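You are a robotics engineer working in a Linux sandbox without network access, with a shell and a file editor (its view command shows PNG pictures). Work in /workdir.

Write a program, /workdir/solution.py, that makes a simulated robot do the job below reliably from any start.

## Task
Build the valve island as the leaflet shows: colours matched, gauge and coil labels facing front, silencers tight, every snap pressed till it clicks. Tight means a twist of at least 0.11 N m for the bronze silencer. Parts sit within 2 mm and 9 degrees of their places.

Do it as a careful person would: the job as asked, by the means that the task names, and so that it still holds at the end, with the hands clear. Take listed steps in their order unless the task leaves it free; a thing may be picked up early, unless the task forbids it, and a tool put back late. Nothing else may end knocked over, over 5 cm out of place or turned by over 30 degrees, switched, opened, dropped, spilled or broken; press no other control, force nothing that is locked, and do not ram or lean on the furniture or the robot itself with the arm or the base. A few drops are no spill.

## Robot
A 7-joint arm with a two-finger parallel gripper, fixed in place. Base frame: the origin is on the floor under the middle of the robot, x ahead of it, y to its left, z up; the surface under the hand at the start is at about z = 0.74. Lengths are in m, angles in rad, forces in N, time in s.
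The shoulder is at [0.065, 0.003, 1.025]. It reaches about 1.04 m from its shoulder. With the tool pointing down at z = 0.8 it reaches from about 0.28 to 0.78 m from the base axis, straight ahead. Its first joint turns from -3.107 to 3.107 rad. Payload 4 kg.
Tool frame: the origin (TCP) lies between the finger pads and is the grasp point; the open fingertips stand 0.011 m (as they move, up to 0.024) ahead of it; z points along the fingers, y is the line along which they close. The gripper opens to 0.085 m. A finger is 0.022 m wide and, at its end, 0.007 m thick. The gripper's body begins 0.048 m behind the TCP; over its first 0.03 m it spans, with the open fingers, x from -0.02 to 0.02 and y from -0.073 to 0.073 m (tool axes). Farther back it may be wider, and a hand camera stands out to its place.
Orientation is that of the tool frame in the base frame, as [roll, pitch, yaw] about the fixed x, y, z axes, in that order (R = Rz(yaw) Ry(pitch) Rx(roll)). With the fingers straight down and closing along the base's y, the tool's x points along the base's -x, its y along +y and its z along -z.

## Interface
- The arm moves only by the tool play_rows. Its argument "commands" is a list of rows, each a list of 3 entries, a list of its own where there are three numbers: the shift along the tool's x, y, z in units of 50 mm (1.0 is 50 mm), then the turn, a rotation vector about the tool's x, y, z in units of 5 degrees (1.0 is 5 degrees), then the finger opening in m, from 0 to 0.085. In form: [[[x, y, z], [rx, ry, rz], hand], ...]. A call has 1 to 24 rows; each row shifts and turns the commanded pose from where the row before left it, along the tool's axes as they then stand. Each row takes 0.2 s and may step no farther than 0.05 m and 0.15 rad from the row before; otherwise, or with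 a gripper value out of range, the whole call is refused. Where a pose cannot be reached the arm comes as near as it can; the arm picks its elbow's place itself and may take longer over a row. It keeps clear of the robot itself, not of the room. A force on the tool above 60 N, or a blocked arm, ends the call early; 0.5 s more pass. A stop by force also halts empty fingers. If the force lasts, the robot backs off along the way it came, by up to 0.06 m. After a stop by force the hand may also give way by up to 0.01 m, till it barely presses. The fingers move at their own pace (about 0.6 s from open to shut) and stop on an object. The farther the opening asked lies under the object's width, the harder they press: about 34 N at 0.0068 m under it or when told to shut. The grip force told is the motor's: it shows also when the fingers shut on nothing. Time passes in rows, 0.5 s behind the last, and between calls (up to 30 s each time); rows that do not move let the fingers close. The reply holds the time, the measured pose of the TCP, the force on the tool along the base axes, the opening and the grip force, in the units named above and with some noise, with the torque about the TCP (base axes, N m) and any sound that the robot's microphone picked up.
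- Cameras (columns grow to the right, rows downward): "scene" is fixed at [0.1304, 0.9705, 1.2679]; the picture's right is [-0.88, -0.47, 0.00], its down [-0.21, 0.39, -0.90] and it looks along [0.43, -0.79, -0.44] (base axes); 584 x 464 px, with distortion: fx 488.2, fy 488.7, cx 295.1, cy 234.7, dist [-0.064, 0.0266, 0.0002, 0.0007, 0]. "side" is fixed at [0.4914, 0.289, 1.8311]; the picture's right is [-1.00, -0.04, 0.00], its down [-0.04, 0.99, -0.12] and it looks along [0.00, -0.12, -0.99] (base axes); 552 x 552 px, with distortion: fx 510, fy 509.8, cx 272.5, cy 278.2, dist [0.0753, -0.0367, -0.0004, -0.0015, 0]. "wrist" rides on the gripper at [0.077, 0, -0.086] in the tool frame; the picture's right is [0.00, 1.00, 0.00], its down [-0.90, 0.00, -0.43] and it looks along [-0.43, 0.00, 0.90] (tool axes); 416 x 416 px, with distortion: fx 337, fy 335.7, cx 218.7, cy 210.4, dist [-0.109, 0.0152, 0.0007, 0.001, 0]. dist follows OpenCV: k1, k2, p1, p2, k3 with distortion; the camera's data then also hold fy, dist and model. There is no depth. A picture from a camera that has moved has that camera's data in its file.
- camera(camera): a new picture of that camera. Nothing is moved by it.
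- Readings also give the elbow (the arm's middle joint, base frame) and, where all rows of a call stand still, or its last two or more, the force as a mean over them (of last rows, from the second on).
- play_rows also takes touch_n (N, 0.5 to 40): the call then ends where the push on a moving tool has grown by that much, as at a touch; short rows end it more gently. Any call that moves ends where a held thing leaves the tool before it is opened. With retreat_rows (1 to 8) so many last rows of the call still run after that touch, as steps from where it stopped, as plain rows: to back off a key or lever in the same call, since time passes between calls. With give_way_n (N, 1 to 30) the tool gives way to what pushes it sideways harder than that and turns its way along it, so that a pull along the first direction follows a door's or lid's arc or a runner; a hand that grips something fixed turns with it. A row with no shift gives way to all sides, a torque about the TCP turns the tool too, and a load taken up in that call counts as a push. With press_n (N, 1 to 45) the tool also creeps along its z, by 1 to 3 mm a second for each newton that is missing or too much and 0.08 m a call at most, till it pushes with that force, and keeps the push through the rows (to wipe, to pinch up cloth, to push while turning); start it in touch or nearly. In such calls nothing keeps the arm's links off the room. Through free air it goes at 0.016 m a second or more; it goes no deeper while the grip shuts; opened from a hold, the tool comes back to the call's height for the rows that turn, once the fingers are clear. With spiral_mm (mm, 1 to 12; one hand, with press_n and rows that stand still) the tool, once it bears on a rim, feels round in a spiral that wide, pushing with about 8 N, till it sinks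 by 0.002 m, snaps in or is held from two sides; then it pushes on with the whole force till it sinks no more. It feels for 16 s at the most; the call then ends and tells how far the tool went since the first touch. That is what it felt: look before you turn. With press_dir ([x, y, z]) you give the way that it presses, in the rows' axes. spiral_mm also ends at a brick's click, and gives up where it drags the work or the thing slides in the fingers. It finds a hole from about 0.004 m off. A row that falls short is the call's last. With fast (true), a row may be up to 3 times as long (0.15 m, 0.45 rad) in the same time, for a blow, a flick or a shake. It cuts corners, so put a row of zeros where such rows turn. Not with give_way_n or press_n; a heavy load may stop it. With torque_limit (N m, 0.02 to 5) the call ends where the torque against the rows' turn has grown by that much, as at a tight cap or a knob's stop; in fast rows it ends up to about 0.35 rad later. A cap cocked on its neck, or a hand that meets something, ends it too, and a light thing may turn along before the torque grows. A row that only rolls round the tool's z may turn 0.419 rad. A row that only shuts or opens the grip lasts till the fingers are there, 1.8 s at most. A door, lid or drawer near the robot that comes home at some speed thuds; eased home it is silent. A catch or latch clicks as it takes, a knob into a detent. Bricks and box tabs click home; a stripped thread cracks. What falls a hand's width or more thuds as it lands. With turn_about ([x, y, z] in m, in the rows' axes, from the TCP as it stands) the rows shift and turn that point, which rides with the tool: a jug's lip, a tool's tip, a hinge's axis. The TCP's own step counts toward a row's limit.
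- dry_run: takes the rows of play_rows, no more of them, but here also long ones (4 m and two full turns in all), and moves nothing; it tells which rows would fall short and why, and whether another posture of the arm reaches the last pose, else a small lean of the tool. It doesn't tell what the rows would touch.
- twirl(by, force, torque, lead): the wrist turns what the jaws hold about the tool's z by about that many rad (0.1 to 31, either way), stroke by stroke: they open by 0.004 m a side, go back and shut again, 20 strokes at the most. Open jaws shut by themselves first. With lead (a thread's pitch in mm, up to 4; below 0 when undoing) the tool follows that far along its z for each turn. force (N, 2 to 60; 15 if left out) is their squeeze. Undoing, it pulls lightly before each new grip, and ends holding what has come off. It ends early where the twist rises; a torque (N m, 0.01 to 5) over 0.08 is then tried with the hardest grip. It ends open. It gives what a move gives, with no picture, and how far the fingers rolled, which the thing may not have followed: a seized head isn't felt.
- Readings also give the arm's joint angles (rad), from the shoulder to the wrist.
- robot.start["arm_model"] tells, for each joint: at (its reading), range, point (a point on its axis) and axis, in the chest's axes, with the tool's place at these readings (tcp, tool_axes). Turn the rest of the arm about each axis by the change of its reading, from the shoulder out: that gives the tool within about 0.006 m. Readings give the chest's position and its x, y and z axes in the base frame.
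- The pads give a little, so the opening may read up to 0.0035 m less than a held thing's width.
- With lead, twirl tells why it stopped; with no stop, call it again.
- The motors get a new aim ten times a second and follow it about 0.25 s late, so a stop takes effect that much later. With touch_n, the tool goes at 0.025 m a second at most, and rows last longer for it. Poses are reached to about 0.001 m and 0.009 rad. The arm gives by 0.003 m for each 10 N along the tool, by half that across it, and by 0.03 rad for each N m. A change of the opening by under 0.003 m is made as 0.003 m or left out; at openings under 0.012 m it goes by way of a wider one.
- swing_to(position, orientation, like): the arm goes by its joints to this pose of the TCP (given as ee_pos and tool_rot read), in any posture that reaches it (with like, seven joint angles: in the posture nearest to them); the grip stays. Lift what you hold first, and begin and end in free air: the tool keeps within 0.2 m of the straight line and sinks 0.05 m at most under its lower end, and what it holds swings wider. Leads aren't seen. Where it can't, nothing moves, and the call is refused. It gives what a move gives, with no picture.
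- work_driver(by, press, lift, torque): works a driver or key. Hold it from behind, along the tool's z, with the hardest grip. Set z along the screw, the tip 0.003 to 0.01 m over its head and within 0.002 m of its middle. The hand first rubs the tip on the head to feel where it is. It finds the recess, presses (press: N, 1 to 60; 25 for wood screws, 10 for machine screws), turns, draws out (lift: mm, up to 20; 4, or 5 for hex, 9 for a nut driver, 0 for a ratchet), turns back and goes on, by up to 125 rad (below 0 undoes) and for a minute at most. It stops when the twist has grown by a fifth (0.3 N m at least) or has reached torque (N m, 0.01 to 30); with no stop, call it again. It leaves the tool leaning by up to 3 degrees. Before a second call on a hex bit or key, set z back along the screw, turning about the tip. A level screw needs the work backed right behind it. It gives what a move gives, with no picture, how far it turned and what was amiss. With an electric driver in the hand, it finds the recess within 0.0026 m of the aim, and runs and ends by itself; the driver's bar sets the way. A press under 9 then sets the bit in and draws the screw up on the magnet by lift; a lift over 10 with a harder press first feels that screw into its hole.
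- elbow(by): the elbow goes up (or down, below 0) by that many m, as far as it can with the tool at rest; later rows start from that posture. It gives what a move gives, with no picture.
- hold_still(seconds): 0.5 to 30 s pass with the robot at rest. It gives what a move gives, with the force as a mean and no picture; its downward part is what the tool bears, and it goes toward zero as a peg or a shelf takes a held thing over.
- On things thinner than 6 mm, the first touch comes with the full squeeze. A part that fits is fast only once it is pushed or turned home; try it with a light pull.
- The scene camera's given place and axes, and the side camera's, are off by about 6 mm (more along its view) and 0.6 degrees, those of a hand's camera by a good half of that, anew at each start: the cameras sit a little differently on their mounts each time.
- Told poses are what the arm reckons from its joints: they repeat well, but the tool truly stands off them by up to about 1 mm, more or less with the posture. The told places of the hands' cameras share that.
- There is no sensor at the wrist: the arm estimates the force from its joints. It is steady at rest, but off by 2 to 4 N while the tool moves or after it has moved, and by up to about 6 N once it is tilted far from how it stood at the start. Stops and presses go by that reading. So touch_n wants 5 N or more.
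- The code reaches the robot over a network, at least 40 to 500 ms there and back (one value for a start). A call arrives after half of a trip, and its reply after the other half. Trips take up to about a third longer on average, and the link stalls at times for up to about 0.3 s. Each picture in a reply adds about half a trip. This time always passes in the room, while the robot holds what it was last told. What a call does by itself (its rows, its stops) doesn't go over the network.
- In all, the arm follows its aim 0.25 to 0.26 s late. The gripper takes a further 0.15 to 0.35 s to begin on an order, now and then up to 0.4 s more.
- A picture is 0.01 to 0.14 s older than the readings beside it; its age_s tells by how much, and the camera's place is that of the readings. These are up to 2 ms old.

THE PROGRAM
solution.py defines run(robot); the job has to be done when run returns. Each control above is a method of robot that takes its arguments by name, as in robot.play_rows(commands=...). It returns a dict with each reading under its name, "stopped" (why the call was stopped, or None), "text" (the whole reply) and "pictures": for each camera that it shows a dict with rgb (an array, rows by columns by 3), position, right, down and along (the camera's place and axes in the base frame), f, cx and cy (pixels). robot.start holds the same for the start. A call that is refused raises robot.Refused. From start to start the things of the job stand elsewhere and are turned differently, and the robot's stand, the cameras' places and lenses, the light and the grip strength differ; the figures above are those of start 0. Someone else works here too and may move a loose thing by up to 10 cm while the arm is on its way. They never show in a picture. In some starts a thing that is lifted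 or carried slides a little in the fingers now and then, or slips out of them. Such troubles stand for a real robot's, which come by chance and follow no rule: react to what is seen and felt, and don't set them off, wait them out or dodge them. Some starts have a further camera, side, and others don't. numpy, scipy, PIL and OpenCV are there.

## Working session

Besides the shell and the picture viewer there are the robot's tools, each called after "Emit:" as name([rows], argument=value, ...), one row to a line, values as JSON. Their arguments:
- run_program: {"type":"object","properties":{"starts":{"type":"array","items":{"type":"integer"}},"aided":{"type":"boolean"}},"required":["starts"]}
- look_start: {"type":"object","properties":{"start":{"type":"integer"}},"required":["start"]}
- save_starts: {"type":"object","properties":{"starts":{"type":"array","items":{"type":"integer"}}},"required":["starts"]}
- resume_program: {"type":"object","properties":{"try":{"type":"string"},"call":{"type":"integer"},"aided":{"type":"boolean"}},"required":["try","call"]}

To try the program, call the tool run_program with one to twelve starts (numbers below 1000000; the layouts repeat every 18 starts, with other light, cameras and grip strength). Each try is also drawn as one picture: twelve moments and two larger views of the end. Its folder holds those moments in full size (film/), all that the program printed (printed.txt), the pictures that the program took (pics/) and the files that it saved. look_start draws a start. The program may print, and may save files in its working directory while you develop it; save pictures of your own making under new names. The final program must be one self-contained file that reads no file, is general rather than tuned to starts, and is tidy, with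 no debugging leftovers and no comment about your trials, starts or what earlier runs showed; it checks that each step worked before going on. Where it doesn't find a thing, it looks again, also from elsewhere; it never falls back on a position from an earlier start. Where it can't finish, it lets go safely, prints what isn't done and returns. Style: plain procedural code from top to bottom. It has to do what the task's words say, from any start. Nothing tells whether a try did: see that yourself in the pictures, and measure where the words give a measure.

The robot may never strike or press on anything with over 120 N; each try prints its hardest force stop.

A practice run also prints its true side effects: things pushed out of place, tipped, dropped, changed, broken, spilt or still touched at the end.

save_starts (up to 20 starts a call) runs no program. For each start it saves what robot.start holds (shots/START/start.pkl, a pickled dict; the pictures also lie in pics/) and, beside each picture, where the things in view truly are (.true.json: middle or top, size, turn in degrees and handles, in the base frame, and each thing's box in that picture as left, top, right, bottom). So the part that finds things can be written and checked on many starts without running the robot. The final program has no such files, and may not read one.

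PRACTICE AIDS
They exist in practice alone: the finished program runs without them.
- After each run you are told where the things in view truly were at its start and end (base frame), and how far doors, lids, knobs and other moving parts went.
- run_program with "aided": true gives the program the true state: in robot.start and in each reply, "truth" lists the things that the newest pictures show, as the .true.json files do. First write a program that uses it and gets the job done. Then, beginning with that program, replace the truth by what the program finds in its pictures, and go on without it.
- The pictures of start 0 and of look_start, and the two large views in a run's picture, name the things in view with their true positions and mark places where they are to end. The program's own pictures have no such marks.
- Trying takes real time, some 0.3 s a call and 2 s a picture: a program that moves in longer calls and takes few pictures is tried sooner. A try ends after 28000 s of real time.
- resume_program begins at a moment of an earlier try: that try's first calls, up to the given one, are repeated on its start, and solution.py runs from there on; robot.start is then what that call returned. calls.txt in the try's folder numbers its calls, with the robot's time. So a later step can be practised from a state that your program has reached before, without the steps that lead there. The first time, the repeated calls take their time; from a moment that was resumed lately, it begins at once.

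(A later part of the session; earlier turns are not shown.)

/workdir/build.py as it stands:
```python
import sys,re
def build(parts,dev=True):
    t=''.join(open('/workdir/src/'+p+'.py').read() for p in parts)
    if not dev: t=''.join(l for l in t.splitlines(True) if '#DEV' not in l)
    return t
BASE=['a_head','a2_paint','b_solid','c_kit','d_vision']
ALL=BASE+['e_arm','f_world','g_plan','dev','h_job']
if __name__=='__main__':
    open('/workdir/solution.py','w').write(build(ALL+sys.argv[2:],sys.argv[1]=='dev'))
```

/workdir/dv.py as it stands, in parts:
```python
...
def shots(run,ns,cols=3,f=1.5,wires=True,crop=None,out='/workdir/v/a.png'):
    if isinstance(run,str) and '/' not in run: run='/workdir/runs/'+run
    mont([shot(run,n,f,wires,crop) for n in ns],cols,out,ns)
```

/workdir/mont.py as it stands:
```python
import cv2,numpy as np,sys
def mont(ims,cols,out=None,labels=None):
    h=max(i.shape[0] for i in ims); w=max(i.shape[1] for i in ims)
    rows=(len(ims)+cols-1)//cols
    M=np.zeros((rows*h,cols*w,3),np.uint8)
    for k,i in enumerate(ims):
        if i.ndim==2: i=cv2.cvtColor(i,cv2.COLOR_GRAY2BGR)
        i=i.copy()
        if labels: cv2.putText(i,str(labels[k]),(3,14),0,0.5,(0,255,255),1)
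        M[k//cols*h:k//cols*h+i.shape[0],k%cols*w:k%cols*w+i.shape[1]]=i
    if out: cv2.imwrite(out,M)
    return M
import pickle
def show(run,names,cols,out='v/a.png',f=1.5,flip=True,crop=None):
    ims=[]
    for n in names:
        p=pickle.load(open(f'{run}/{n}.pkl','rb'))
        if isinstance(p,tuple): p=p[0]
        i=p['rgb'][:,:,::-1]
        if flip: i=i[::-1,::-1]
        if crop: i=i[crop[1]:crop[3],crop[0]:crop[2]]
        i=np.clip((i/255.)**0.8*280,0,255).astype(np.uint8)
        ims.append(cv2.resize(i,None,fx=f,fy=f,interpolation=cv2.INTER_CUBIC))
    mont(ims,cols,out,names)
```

```bash
cd /workdir && cat src/h_job.py
```

```text
# ---------------------------------------------------------------- looking

def look_at(target, turn=0.0, distance=0.28):
    """A picture of a place, with the hand turned aside by an angle if the arm allows it."""
    tools = [tool_for_view(target, bearing_of(target) + t, lean * DEG, distance) for t in (turn, turn / 2, 0) for lean in (10, 25, 40)]
    travel(next((t for t in tools if in_reach(t)), tools[-1]))
    return take_view()


def survey_poses(shift=0.0):
    """Poses from which the camera sees the whole bench, beginning on the hand's side."""
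    lanes = [0.41, 0.07, -0.27] if STATE["tool"][1, 3] > 0.07 else [-0.27, 0.07, 0.41]
    near = [tool_for_view(np.array([0.38, y + shift, STATE["bench"]]), 0, 0, 0.44) for y in lanes]
    far = [tool_for_view(np.array([0.68, y + shift, STATE["bench"]]), 0, 33 * DEG, 0.38) for y in lanes[::-1]]
    return [tool for tool in near + far if in_reach(tool)]


def survey():
    """Finds the rail, measures the camera's place by it, and finds everything else."""
    rail, views = STATE["things"]["rail"], []
    swing_to(survey_poses()[0])
    for shift in (0, 0.12, -0.12):
        for tool in survey_poses(shift):
            travel(tool)
            views.append(take_view())
        find_rail(views)
        if rail["sure"]:
            break
    else:
        raise Trouble("the rail was not found")
    find_leaflet(views)
    front, close = turn_of(rail["pose"])[2] + 90 * DEG, []
    for x, heading, lean in [(-100, 70, 0), (-100, -10, 25), (0, 0, 0), (100, 10, 25), (100, -70, 0)]:
        tools = [tool_for_view(on_rail(k * x, 0, RAIL_TOP)[:3, 3], front + heading * DEG, lean * DEG, 0.2) for k in (1, 0.5, 0, -0.5)]
        travel(next((t for t in tools if in_reach(t)), tools[-1]))
        close.append(take_view())
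    calibrate(close)
    for view in views + close:
        view["pose"] = view["tool"] @ STATE["camera"]
        weigh_colours(view)
    refine(STATE["things"]["leaflet"], views, [rail], FLAT)
    update_world(views + close)


def search_for(thing):
    """Looks for a part: first round the place where it was last, then over the whole bench."""
    if thing["last"] is not None:
        place, views = np.array([*thing["last"][:2], STATE["bench"]]), []
        for turn, distance in [(0, 0.28), (70 * DEG, 0.3), (-70 * DEG, 0.3)]:
            views.append(look_at(place, turn, distance))
            update_world(list(views))
            if thing["sure"]:
                return
        find_fallen(thing, views)
    for shift in (0, 0.15):
        views = []
        for tool in survey_poses(shift):
            if thing["sure"]:
                return
            travel(tool)
            views.append(take_view())
            update_world(views[-1:])
        if not thing["sure"]:
            find_fallen(thing, views)
    if not thing["sure"]:
        raise Trouble("it was not found")


def look_in_seat(thing, at, height):
    """Draws the hand back and looks how a part stands in its seat; returns whether it is at most some mm over its place."""
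    kind = KINDS[thing["kind"]]
    travel(STATE["tool"])
    views = [take_view()]
    for turn in (50 * DEG, -50 * DEG, None):
        heights = [height / 2] if turn else np.arange(0, kind["entry"], 4)
        trial = max((assess(thing, raised(at, h * MM), views, SEATED) for h in heights), key=lambda t: t["merit"])
        off = inverse(at) @ trial["pose"]
        angle = np.arccos(min(1, off[2, 2])) if kind["round"] else np.linalg.norm(turn_of(off))
        dev_check(dict(thing, pose=at), trial)  #DEV
        if is_convincing(trial) and np.linalg.norm(off[:2, 3]) < 2 * MM and off[2, 3] < (height + 2) * MM and angle < 7 * DEG:
            thing["pose"] = raised(at, np.clip(off[2, 3], 0, height * MM))
            return True
        if turn:
            views = views[-1:] + [look_at(middle_of(trial), turn, 0.18)]
    if not is_convincing(trial):
        lose(thing, fallen=True)
        raise Trouble("it is not in its seat")
    thing["pose"] = trial["pose"]
    return False


# ---------------------------------------------------------------- handling

def make_room(thing):
    """Moves the loose part that lies nearest to a part out of the way."""
    loose = [t for t in neighbours(thing, 0.06) if not t["fixed"] and t["kind"] in ("valve", "plate", "coil", "cap", "fitting")]
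    if not loose:
        raise Trouble("the fingers have no room to take it")
    other = min(loose, key=lambda t: np.linalg.norm(middle_of(t) - middle_of(thing)) - t["shape"]["radius"] + 0.02 * len(t["misses"]))
    plan = approach(other, None)
    take_hold(other, plan)
    set_down(plan["to"], plan["release"])


def approach(thing, seat):
    """Brings the hand over a part and looks once more; returns a plan that fits the newest picture."""
    plan = None
    for _ in range(6):
        if thing["pose"] is None:
            search_for(thing)
        plan = plan or plan_move(thing, seat)
        if plan:
            dev_plan(thing, plan)  #DEV
            travel(plan["from"] @ plan["grasp"])
        views = [take_view() if plan else look_at(middle_of(thing))]
        update_world(views)
        if thing["seen_in"] is not views:
            thing["misses"].append(STATE["tool"])
            if thing["pose"] is not None:
                lose(thing)
            plan = None
            continue
        if thing["kind"] == "plate":
            read_label(thing, views[0])
        if thing["kind"] == "coil":
            turns = [assess(thing, thing["pose"] @ pose(turn=[0, 0, k * 90 * DEG]), views) for k in range(4)]
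            thing["pose"] = max(turns, key=lambda t: t["merit"])["pose"]
        plan = plan_move(thing, seat)
        if plan is None and seat is None:
            break
        if plan is None:
            make_room(thing)
            continue
        tool = plan["from"] @ plan["grasp"]
        if np.linalg.norm((tool - STATE["tool"])[:2, 3]) < 0.015 and np.linalg.norm(turn_of(inverse(tool) @ STATE["tool"])) < 0.2:
            dev_plan(thing, plan)  #DEV
            return plan
    thing["misses"].append(STATE["tool"])
    raise Trouble("no way to take it was found")


def line_up(tool):
    """Moves the tool, at its present height, to straight above a pose."""
    move(raised(tool, STATE["tool"][2, 3] - tool[2, 3]), step=0.01)


def take_hold(thing, plan):
    tool = plan["from"] @ plan["grasp"]
    STATE["opening"] = min(plan["opening"], FULL_OPENING)
    line_up(tool)
    if lower_to(tool) > 3 * MM:
        thing["misses"].append(tool)
        raise Trouble("the fingers met something on the way down")
    tell("down", tool)  #DEV
    set_fingers(plan["width"] - 10 * MM)
    tell("shut", tool)  #DEV
    if not plan["width"] - 5 * MM < STATE["width"] < plan["widest"]:
        thing["misses"].append(tool)
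        set_fingers(plan["opening"])
        raise Trouble("the fingers did not shut on it")
    left_over = (inverse(STATE["tool"]) @ tool)[:3, 3] * [1, 0, 1]
    thing.update(in_hand=pose(left_over) @ inverse(plan["grasp"]), width=plan["width"], pose=None, sure=False,
                 taken=(plan["from"], plan["opening"]))
    STATE["held"] = thing


def resists_pull():
    """Whether the held part stays where it is under a light pull."""
    before = STATE["tool"]
    move(raised(before, 10 * MM), step=2 * MM, touch_n=8)
    tell("pull", before)  #DEV
    return (STATE["tool"] - before)[2, 3] < 3 * MM


def let_go(at, opening):
    """Takes the push off the held part, which is now at a pose, and opens the fingers."""
    press_down(2, 3)
    tell("eased")  #DEV
    STATE["held"].update(pose=at, sure=True)
    STATE["held"] = None
    set_fingers(opening)


def check_grip(view):
    """Measures in a picture how the held part sits in the fingers; the stranger a slide, the better it has to fit."""
    thing, tool, trials = STATE["held"], view["tool"], []
    still = [0.2 * MM] * 3 + [0.005] * 3
    sunk = [0.2 * MM, 0.2 * MM, 3 * MM] + [0.005] * 3
    slid = [2 * MM, 0.3 * MM, 3 * MM, 0.005, 0.02, 0.005]
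    turned = [2 * MM, 0.3 * MM, 3 * MM, 0.005, 0.1, 0.005]
    for drop, turn, spread, doubt in [(0, 0, still, 0), (2, 0, sunk, 0.08), (7, 0, sunk, 0.1), (14, 0, sunk, 0.15), (22, 0, sunk, 0.2),
                                      (0, 0, slid, 0.17), (8, 0, slid, 0.25), (3, 15, turned, 0.35), (3, -15, turned, 0.35)]:
        trial = dict(thing, pose=raised(tool @ pose(turn=[0, turn * DEG, 0]) @ thing["in_hand"], -drop * MM), shadowed=True)
        edges = refine(trial, [view], known(), spread, None if spread is sunk else tool, (2.5, 1.5) if spread is still else (10, 6, 4, 2.5, 1.5))
        trials.append((edges + 0.6 * colour_match(trial, [view], known())[0] - doubt, trial))
    merit, trial = max(trials, key=lambda t: t[0])
    dev_grip(thing, trial, view, merit, [t[0] for t in trials])  #DEV
    if merit > 0.6:
        thing["in_hand"] = inverse(tool) @ trial["pose"]


def set_down(at, opening):
    """Sets the held part down at a pose on the bench or in a holder."""
    thing = STATE["held"]
    travel(at @ inverse(thing["in_hand"]))
    view = take_view()
    check_grip(view)
    tool = at @ inverse(thing["in_hand"])
    line_up(tool)
    lower_to(raised(tool, 8 * MM))
    lower_to(raised(tool, -3 * MM), 6, 2 * MM)
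    sink(5)
    tell("set down", tool)  #DEV
    let_go(at, opening)


def aim_at(seat, at, view):
    """The seat's pose as the camera sees it from here, which takes out the small errors of the arm."""
    support = dict(seat["on"])
    held = dict(STATE["held"], pose=view["tool"] @ STATE["held"]["in_hand"])
    edges = refine(support, [view], known(support) + [held], [1 * MM] * 2 + [1e-5] * 4, reaches=(4, 2.5, 1.5))
    shift = (support["pose"] - seat["on"]["pose"])[:3, 3]
    log("  aim", round(edges, 2), shift / MM)  #DEV
    return pose(shift) @ at if edges > 0.5 else at


def feed_in(kind, tool):
    """Lowers the held part into its seat, feeling round for it where it meets a rim; returns whether it has entered."""
    before = raised(tool, (kind["entry"] + 4) * MM)
    if lower_to(before) < 2 * MM:
        move_exactly(before)
        tell("before", tool)  #DEV
        lower_to(raised(tool, -3 * MM), 6, 3 * MM)
    tell("touch", tool)  #DEV
    sink(7)
    tell("bears", tool)  #DEV
    limit = max((kind["entry"] + kind["sits"]) / 2, kind["entry"] - 4) * MM
    if (STATE["tool"] - tool)[2, 3] > limit:
        if "sank" in str(press_down(10, slant=0, spiral_mm=5)["stopped"]):
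            limit = kind["entry"] * MM
        tell("spiral", tool)  #DEV
    return -4 * MM < (STATE["tool"] - tool)[2, 3] < limit


def push_home(forces):
    """Pushes harder and harder until it clicks."""
    clicks = STATE["clicks"]
    for force in forces:
        if STATE["clicks"] == clicks:
            press_down(force)
            tell(f"press {force}")  #DEV


def put_in(seat, plan):
    """Feeds the held part into its seat and pushes it; returns whether it clicked."""
    thing, clicks = STATE["held"], STATE["clicks"]
    kind = KINDS[thing["kind"]]
    for _ in range(3):
        travel(plan["to"] @ inverse(thing["in_hand"]))
        view = take_view()
        check_grip(view)
        tool = aim_at(seat, plan["to"], view) @ inverse(thing["in_hand"])
        line_up(tool)
        if feed_in(kind, tool) or STATE["clicks"] > clicks:
            if STATE["clicks"] == clicks and tool[2, 2] < -np.cos(33 * DEG):
                push_home(kind["push"])
            let_go(plan["to"], plan["release"])
            return STATE["clicks"] > clicks
        press_down(2, 3)
        if resists_pull():
            let_go(plan["to"], plan["release"])
            return False
    raise Trouble("it did not go into its seat")


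def best_from_above(thing, point, width, leans=(0, 15)):
    """The least awkward pose of the hand with its fingertips at a point."""
    maps = [height_map(margin, thing) for _, margin, _ in FITS]
    tools = [tool_pose(point, heading * DEG, lean * DEG) @ pose([0, 0, -tip_reach(width)])
             for heading in range(-135, 136, 15) for lean in leans]
    return min(tools, key=lambda tool: tool_cost(tool, width, maps)[0] + (not in_reach(tool)))


def press_from_above(thing):
    """Presses on a part with shut fingertips; returns whether it clicked."""
    kind, clicks = KINDS[thing["kind"]], STATE["clicks"]
    tool = best_from_above(thing, carry_points(thing["pose"], np.array(kind["crown"]) * MM), 0)
    travel(tool)
    set_fingers(0)
    line_up(tool)
    if lower_to(raised(tool, -2 * MM), 6, 3 * MM) < 9 * MM:
        sink(7)
        tell("fingertips", tool)  #DEV
        push_home((20, 32, 44))
        press_down(2, 3)
    return STATE["clicks"] > clicks


def screw_tight(thing):
    """Screws a silencer that stands on its thread down until the twist has risen; returns whether it has."""
    tool = best_from_above(thing, carry_points(thing["pose"], [0, 0, 24 * MM]), 0.02, [0])
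    travel(tool)
    STATE["opening"] = 0.03
    line_up(tool)
    if lower_to(tool) > 3 * MM:
        return False
    move_exactly(tool)
    for _ in range(3):
        reply = take_reading(STATE["robot"].twirl(by=20, torque=TIGHT, lead=THREAD_PITCH))
        tell("twirl", tool)  #DEV
        if "torque asked" in str(reply["stopped"]):
            return True
    return False


# ---------------------------------------------------------------- the job

TIGHT, THREAD_PITCH, TRIES = 0.17, 1.3, 5


def leaflet_steps():
    """The seats of all parts, step by step."""
    things = STATE["things"]

    def seat(name, kind, paint, x, y, z, on="rail"):
        return {"name": name, "kind": kind, "paint": paint, "place": (x, y, z), "on": things[on], "part": None, "tries": 0}

    deck = RAIL_TOP + DECK
    return [[seat("blanking plate", "plate", "black", STATIONS["black"], 0, RAIL_TOP)]
            + [seat(f"{c} valve", "valve", c, STATIONS[c], 0, RAIL_TOP) for c in COLOURS],
            [seat(f"coil on the {c} valve", "coil", "black", STATIONS[c], POST_Y, deck, f"{c} valve") for c in COLOURS],
            [seat(f"{c} cap", "cap", c, STATIONS[c], POST_Y, deck + COIL_HEIGHT, f"{c} valve") for c in COLOURS],
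            [seat(f"{side} silencer", "silencer", "bronze", *port, RAIL_TOP) for side, port in zip(("back", "front"), EXHAUST_PORTS)],
            [seat("push-in fitting", "fitting", "white", *FITTING_PORT, RAIL_TOP),
             seat("gauge", "gauge", "black", *GAUGE_PORT, RAIL_TOP)]]


def choose_part(seat):
    """The loose part for a seat: one that is at the seat already, else the nearest that has made least trouble."""
    def rating(thing):
        if thing["pose"] is None:
            return 10 + len(thing["misses"])
        away = np.linalg.norm((thing["pose"] - on_rail(*seat["place"]))[:3, 3])
        return -1 if away < 0.04 else away + len(thing["misses"])

    return min((t for t in STATE["things"].values()
                if (t["kind"], t["paint"]) == (seat["kind"], seat["paint"]) and not t["fixed"]), key=rating)


def bring_to_seat(thing, seat):
    """Takes a part to its seat, by way of stops on the bench where it has to be turned over; returns whether it is fast."""
    at = on_rail(*seat["place"])
    for _ in range(6):
        plan = approach(thing, at)
        take_hold(thing, plan)
        if np.linalg.norm((plan["from"] - at)[:3, 3]) < 8 * MM and resists_pull():
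            let_go(plan["to"] if plan["home"] else at, plan["opening"])
            return True
        if plan["home"]:
            return put_in(seat, plan)
        set_down(plan["to"], plan["release"])
    raise Trouble("it could not be turned upright")


def fill_seat(seat):
    thing = choose_part(seat)
    kind = KINDS[thing["kind"]]
    fast = bring_to_seat(thing, seat)
    at = thing["pose"]
    if thing["kind"] == "silencer":
        if not (look_in_seat(thing, at, kind["sits"]) and screw_tight(thing)):
            raise Trouble("it did not screw tight")
    elif kind["push"] and not fast:
        look_in_seat(thing, at, kind["sits"])
        if np.linalg.norm((thing["pose"] - at)[:2, 3]) > 3.5 * MM or not press_from_above(thing):
            raise Trouble("it did not click")
    if not look_in_seat(thing, at, 0):
        raise Trouble("it does not sit right down")
    thing["fixed"], seat["part"] = True, thing


def make_safe():
    """Puts a held part back where it was taken, lifts the hand clear and brings the arm into its usual posture."""
    for _ in range(2):
        try:
            if STATE["held"]:
                set_down(*STATE["held"]["taken"])
            travel(STATE["tool"])
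            return
        except (Trouble, STATE["robot"].Refused) as trouble:
            log("make_safe", trouble)  #DEV
            move(raised(STATE["tool"], 0.03), step=0.01)


def run(robot):
    STATE.update(robot=robot, opening=FULL_OPENING, camera=CAMERA_ON_TOOL, things=list_things(), held=None, clicks=0, pops=0, bench=0.74)
    take_reading(robot.start)
    measure_arm(robot.start)
    steps = leaflet_steps()
    try:
        survey()
    except (Trouble, robot.Refused) as trouble:
        print(f"Nothing is done: {trouble}.")
        return
    build(steps)


def build(steps):
    seats = sum(steps, [])
    while True:
        step = next((step for step in steps if not all(s["part"] for s in step)), [])
        seat = min((s for s in step if not s["part"]), key=lambda s: s["tries"], default=None)
        if seat is None or seat["tries"] == TRIES:
            break
        seat["tries"], pops = seat["tries"] + 1, STATE["pops"]
        try:
            log("==", seat["name"])  #DEV
            fill_seat(seat)
        except (Trouble, STATE["robot"].Refused) as trouble:
            log("TROUBLE", seat["name"], trouble)  #DEV
            seat["trouble"] = trouble
            make_safe()
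        for below in [s for s in seats if s["part"] is seat["on"] and STATE["pops"] > pops]:
            below["part"]["fixed"], below["part"], below["trouble"] = False, None, "it came loose"
    make_safe()
    undone = [s["name"] + (f" ({s['trouble']})" if "trouble" in s else "") for s in seats if not s["part"]]
    print("Not done: " + "; ".join(undone) if undone else "The valve island is built.")
    log("END", undone)  #DEV
```

```bash
cd /workdir && cat dv.py lg.sh t_det.py t_fall.py t_plan.py && ls runs && ./lg.sh 014_start39 | tail -40
```

```text
import os; os.environ['OPENBLAS_NUM_THREADS']='1'
import sys,glob,pickle; sys.path.insert(0,'/workdir')
from build import BASE, ALL
from mont import mont
_parts=BASE+['e_arm']+[p for p in ['f_world','g_plan','h_job'] if os.path.exists(f'/workdir/src/{p}.py')]
for _p in _parts: exec(compile(open(f'/workdir/src/{_p}.py').read(),f'/workdir/src/{_p}.py','exec'))
np.set_printoptions(suppress=True,precision=4,linewidth=170)
DEV={'tag':''}
def log(*a): print(*a)
def last(k=-1): return sorted(glob.glob('/workdir/runs/*'))[k]
def rundir(n): return glob.glob(f'/workdir/runs/{n:03d}_*')[0]
def lv(run,n,camera=None):
    d=pickle.load(open(f'{run}/v{n:03d}.pkl','rb'));v=make_view(d['picture']);v['tool']=d['tool'];v['pose']=d['tool']@(d['camera'] if camera is None else camera)
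    v['hand']=[{'shape':hand_shape(d['width']),'pose':d['tool']}];v['d']=d;v['n']=n
    return v
def img(v,f=2): 
    return cv2.resize(np.clip((v['d']['picture']['rgb'][:,:,::-1]/255)**.8*270,0,255).astype(np.uint8),None,fx=f,fy=f,interpolation=cv2.INTER_CUBIC)
def wire(v,things,others=None,f=2,im=None,col=(0,255,0)):
    im=img(v,f) if im is None else im; eye=v['pose'][:3,3]
    for t in things:
        s,a=t['shape'],t['pose'];tw=carry_points(inverse(a),eye)-s['edge']
        l,r=np.sum(tw*s['edge_left'],1)>0,np.sum(tw*s['edge_right'],1)>0
        P=carry_points(a,s['edge'][np.where(s['edge_smooth'],l!=r,l|r)])
        d=cast(things+(others or []),eye,unit(P-eye))[0]
        for p in project(v,P[d>np.linalg.norm(P-eye,axis=1)-.3e-3]):
            q=np.round((p+.5)*f-.5).astype(int)
            if 0<=q[0]<im.shape[1] and 0<=q[1]<im.shape[0]: im[q[1],q[0]]=col; im[q[1]-1,q[0]]=col
    return im
def load_world(v):
    d=v['d']; STATE.update(things=list_things() if 'things' not in STATE else STATE['things'],bench=d['bench'],camera=d['camera'],held=None,tool=d['tool'],clicks=0,pops=0,width=d['width'])
    if 'shoulder' not in STATE: measure_arm(pickle.load(open('/workdir/shots/0/start.pkl','rb')))
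    for k,(p,s,f,fa) in d['world'].items(): STATE['things'][k].update(pose=p,sure=s,fixed=f,fallen=fa)
    if d['held']:
        STATE['held']=STATE['things'][d['held'][0]]; STATE['held']['in_hand']=d['held'][1]
    weigh_colours(v); return v
def shot(run,n,f=1.5,wires=True,crop=None):
    v=load_world(lv(run,n)); th=known()
    if STATE['held']: th=th+[dict(STATE['held'],pose=v['tool']@STATE['held']['in_hand'])]
    im=wire(v,th,v['hand'],f=f) if wires else img(v,f)
    if crop: im=im[int(crop[1]*f):int(crop[3]*f),int(crop[0]*f):int(crop[2]*f)]
    return im
def shots(run,ns,cols=3,f=1.5,wires=True,crop=None,out='/workdir/v/a.png'):
    if isinstance(run,str) and '/' not in run: run='/workdir/runs/'+run
    mont([shot(run,n,f,wires,crop) for n in ns],cols,out,ns)
#!/bin/bash
# lg.sh run [pattern]
grep -v "eased\|  down\| shut\|before\| aim\|changed by as much" /workdir/runs/$1/log.txt | cut -c1-${W:-190}
exec(open('/workdir/dv.py').read())
import json,time
_src=open('/workdir/src/x_exp.py').read()
VERB=False
def dev_accept(thing,t):
    if VERB: print("  found", thing["name"], middle_of(t), "up", t["pose"][2, :3].round(2), "yaw", round(np.arctan2(t["pose"][1, 0], t["pose"][0, 0]) / DEG), "e/c/s", round(t["edges"], 2), round(t["colours"], 2), round(t["seen"], 2))
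    thing["ecs"]=tuple(round(float(t[k]),2) for k in ("edges","colours","seen"))
def dev_lost(thing,t): print("  lost", thing["name"], middle_of(t), "e/c/s", round(t["edges"], 2), round(t["colours"], 2), round(t["seen"], 2))
def truth(n):
    out={}
    for f in glob.glob(f'/workdir/shots/{n%18}/pics/000_*.true.json'):
        for t in json.load(open(f))['things']: out[(t['name'],tuple(t['centre']))]=t
    return list(out.values())
def prep(n,run=None):
    run=run or f'/workdir/runs/009_start{n}'
    st=pickle.load(open(f'/workdir/shots/{n%18}/start.pkl','rb'))
    STATE.update(opening=FULL_OPENING, camera=CAMERA_ON_TOOL, things=list_things(), held=None, bench=0.74)
    measure_arm(st)
    cf=f'/tmp/cal_{os.path.basename(run)}.pkl'
    rail=STATE['things']['rail']
    if os.path.exists(cf): STATE['camera'],rail['pose']=pickle.load(open(cf,'rb'))
    else:
        vs=[lv(run,k,CAMERA_ON_TOOL) for k in range(1,7)]
        for v in vs: weigh_colours(v)
        find_rail(vs)
        cs=[lv(run,k,CAMERA_ON_TOOL) for k in range(7,12)]
        for v in cs: weigh_colours(v)
        calibrate(cs)
        pickle.dump((STATE['camera'],rail['pose']),open(cf,'wb'))
    rail['sure']=True;STATE['bench']=rail['pose'][2,3]
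    vs=[lv(run,k,STATE['camera']) for k in range(1,12)]
    for v in vs: weigh_colours(v)
    return vs
def kind_of(name):
    for k in ('valve','plate','cap','coil','silencer','gauge'):
        if name.endswith(k): return k
def compare(n):
    tr=truth(n);out=[]
    for t in STATE['things'].values():
        if t['kind'] in('rail','leaflet'): continue
        if t['pose'] is None: out.append(f"MISSING {t['name']}"); continue
        c=[q for q in tr if kind_of(q['name'])==t['kind'] and (t['kind'] not in('valve','cap') or q['name'].startswith(t['paint']))]
        if not c: out.append(f"{t['name']} {middle_of(t).round(3)} {t.get('ecs')}");continue
        q=min(c,key=lambda q:np.linalg.norm(q['centre']-middle_of(t)))
        d=(middle_of(t)-q['centre'])*1000; yaw=np.arctan2(t['pose'][1,0],t['pose'][0,0])/DEG
        dy=0 if KINDS[t['kind']]['round'] or q['tilt']>5 else wrapped((yaw-q['yaw'])*DEG)/DEG
        if t['kind']=='plate': dy=wrapped(2*dy*DEG)/2/DEG
        if np.linalg.norm(d)>2 or abs(dy)>3 or q['tilt']>5 or sum(t['ecs'][:2])<1.3: out.append(f"{t['name']} d={d.round(1)} dyaw={dy:.0f} tilt={q['tilt']} {t['ecs']}")
    return out
def pic(vs,out='v/a.png',ks=range(6),f=1.5):
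    mont([wire(v,known(),v['hand'],f=f)[::-1,::-1] for v in [vs[k] for k in ks]],3,out)
if __name__=='__main__':
    for n in map(int,sys.argv[1:]):
        t0=time.time();vs=prep(n);t1=time.time()
        find_leaflet(vs[:6]);t2=time.time()
        update_world(vs);t3=time.time()
        L=inverse(on_rail(0,0,0))@STATE['things']['leaflet']['pose']
        print('==',n,f'{t1-t0:.1f} {t2-t1:.1f} {t3-t2:.1f}','leaflet',L[:3,3].round(3),(turn_of(L)/DEG).round(1)[2])
        for l in compare(n): print('   ',l)
        pickle.dump({k:t['pose'] for k,t in STATE['things'].items()},open(f'/tmp/world{n}.pkl','wb'))
exec(open('dv.py').read()); exec(open('src/dev.py').read())
def log(*a): print(*a)
import time
run='/workdir/runs/012_start33'
vs=[load_world(lv(run,n)) for n in (43,44,45)]
T=STATE['things']
for n in ('green valve','coil 3'): T[n].update(pose=None,sure=False,fixed=False,fallen=True)
for n in ('green valve','coil 3'):
    t=time.time(); find_fallen(T[n],vs); print(time.time()-t)
print([t for t in vs[2]['d']['truth'] if 'green clamp' in t['name'] or 'solenoid' in t['name']])
mont([wire(v,[T[n] for n in ('green valve','coil 3') if T[n]['sure']],v['hand']+known(),f=1.5) for v in vs],3,'v/a.png')
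exec(open('/workdir/t_det.py').read().split("if __name__")[0])
_d=open('/workdir/src/dev.py').read()
exec(_d[_d.index('def dev_tool'):_d.index('def dev_grip')])
def world(n):
    """from saved detection"""
    st=pickle.load(open(f'/workdir/shots/{n%18}/start.pkl','rb'))
    STATE.update(opening=FULL_OPENING, camera=CAMERA_ON_TOOL, things=list_things(), held=None, bench=0.74,clicks=0,tool=tool_pose([.45,0,.95],0))
    measure_arm(st)
    for k,p in pickle.load(open(f'/tmp/world{n}.pkl','rb')).items(): STATE['things'][k].update(pose=p,sure=p is not None)
    STATE['bench']=STATE['things']['rail']['pose'][2,3]
def dry(n):
    world(n)
    for step in leaflet_steps():
        todo=list(step)
        for k,seat in enumerate(todo):
            t=choose_part(seat); ok=True
            for _ in range(4):
                t0=time.time()
                try: p=plan_move(t,on_rail(*seat['place']))
                except Trouble as e: print('  FAIL',t['name'],e); ok=False; todo+=[seat]*(k<len(step)); break
                if p['cost']>float(os.environ.get('TH',2.5)) or not p['home']: print(f'{time.time()-t0:.1f}s',end=''); dev_plan(t,p)
                t['pose']=p['to']; STATE['tool']=p['to']@p['grasp']
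                if p['home']: break
            if ok: t['pose']=on_rail(*seat['place']); t['fixed']=True
if __name__=='__main__':
    for n in map(int,sys.argv[1:]): print('==',n); dry(n)
002_start1
003_start9
004_start9
005_start9
006_start9
007_start9
008_start9
009_start1
009_start10
009_start12
009_start14
009_start15
009_start16
009_start17
009_start2
009_start6
009_start8
010_start2
011_start2
012_start19
012_start24
012_start30
012_start33
013_start33
014_start30
014_start33
014_start36
014_start39
014_start41
014_start47
[923s v57]   plan silencer 1 [0.7149 0.48   0.7813] cost 2.1 w20 tip [ 0.  5. 21.] h37 l30 o32 -> home h-0 l30 o32
[929s v58]   plan silencer 1 [0.7148 0.4797 0.7813] cost 2.0 w20 tip [ 0.  5. 21.] h38 l30 o32 -> home h-0 l30 o32
[946s v59]   grip 1.16 [ 0.1 -0.   0.1] [-0.  -0.1 -0. ] w 0.0194 [1.16 1.06 1.04 0.97 0.93 1.01 1.03 0.09 0.82]
[954s v59]     touch [-0.   0.4  5.4] F [3. 2. 3.] w 19.4 31.1  stop
[956s v59]     bears [-0.   0.4  5.4] F [2. 1. 8.] w 19.4 31.0  
[967s v60]   check e/c/s 0.63 1.11 1.00 [0.  0.6 4.9] [ 1.7 -0.5 -0. ]
[1044s v60]     twirl [-0.   0.3 -2.5] F [ 3.  2. -0.] w 29.5 0.1 {'fingers rolled': 15.708, 'strokes': 6} 
[1098s v60]    .  the twist at the wrist rose to the torque asked for w 0.0295 [0.563, 0.3955, 0.8196]
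[1098s v60]     twirl [ 0.2 -0.5 -4. ] F [1. 0. 2.] w 29.5 0.1 {'fingers rolled': 8.762, 'strokes': 5} stop
[1105s v61]   check e/c/s 0.76 1.02 1.00 [-0.   0.6 -1. ] [ 0.8 -0.1 -1.9]
[1105s v61] == push-in fitting
[1105s v61]   plan fitting [0.71   0.2747 0.7497] cost 8.0 w18 tip [ 0.  0. 12.] h11 l30 o30 -> home h-60 l-60 o30
[1117s v62]   plan fitting [0.7099 0.2742 0.7497] cost 7.7 w18 tip [ 0.  0. 12.] h11 l30 o30 -> home h-60 l-60 o30
[1141s v63]   grip 1.19 [-0.2  0.3 -0.1] [-0.1  0.1  0.2] w 0.0187 [ 1.19  1.13  0.1  -0.33 -0.29  1.06 -0.25  0.05  0.86]
[1152s v63]     touch [ 0.   0.4 11.8] F [1. 0. 6.] w 18.7 34.2  stop
[1154s v63]     bears [ 0.   0.4 11.8] F [1. 1. 6.] w 18.7 34.0  
[1165s v64]   check e/c/s 0.16 -0.38 0.85 [ 0.6 -0.3  2. ] [ 0.6  0.1 -1.6]
[1173s v65]   check e/c/s 0.12 -0.16 1.00 [ 0.9 -0.6  2.2] [ 0.3  1.6 -1.6]
[1180s v66]   check e/c/s 0.23 0.18 1.00 [ 1.  -1.1 14.2] [0.5 1.6 0.5]
[1180s v66] TROUBLE push-in fitting it is not in its seat
[1182s v66] == gauge
[1182s v66]   plan gauge [0.715  0.0204 0.7814] cost 1.9 w40 tip [ 0. -0. 22.] h0 l0 o52 -> home h-0 l-0 o47
[1187s v67]   plan gauge [0.7147 0.0202 0.7814] cost 1.8 w40 tip [ 0. -0. 22.] h-0 l-0 o52 -> home h-0 l-0 o47
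[1202s v68]   grip 1.37 [-0.8  0.1  1.2] [ 0.1 -0.5 -0. ] w 0.0396 [1.29 1.35 1.33 0.29 0.02 1.37 1.29 0.22 1.2 ]
[1211s v68]     touch [ 0.  -0.  16.2] F [1. 1. 2.] w 39.6 29.3  stop
[1213s v68]     bears [ 0.1 -0.  16.2] F [-0.  1.  7.] w 39.6 29.4  
[1219s v68]    .  stopped in row 6: it sank and bears again, or is held from two sides; the commanded pose is now the measured one w 0.0396 [0.6055, 0.1028, 0.8169]
[1219s v68]     spiral [-2.7 -1.9  0.6] F [2. 2. 3.] w 39.6 29.2 {'the tool went since the first touch': [-0.0029, -0.0016, -0.0153]} stop
[1222s v68]    . snap  w 0.0396 [0.6058, 0.1035, 0.815]
[1222s v68]     press 21  F [ 4.  3. 19.] w 39.6 29.5  
[1232s v69]   check e/c/s 0.78 0.97 1.00 [-0.1 -0.1 -0.2] [0.  1.1 0.2]
[1232s v69] == push-in fitting
[1331s v83] TROUBLE push-in fitting it was not found
[1335s v83] == push-in fitting
[1430s v97] TROUBLE push-in fitting it was not found
[1434s v97] == push-in fitting
[1529s v111] TROUBLE push-in fitting it was not found
[1532s v111] == push-in fitting
[1622s v125] TROUBLE push-in fitting it was not found
[1627s v125] END ['push-in fitting (it was not found)']
```

```bash
cd /workdir && cat > /tmp/a.py <<'E'
exec(open('/workdir/dv.py').read())
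shots('014_start39',[63,64,65,66,70,71],wires=True,f=1.3)
E
python /tmp/a.py
```

```text
(no output)
```

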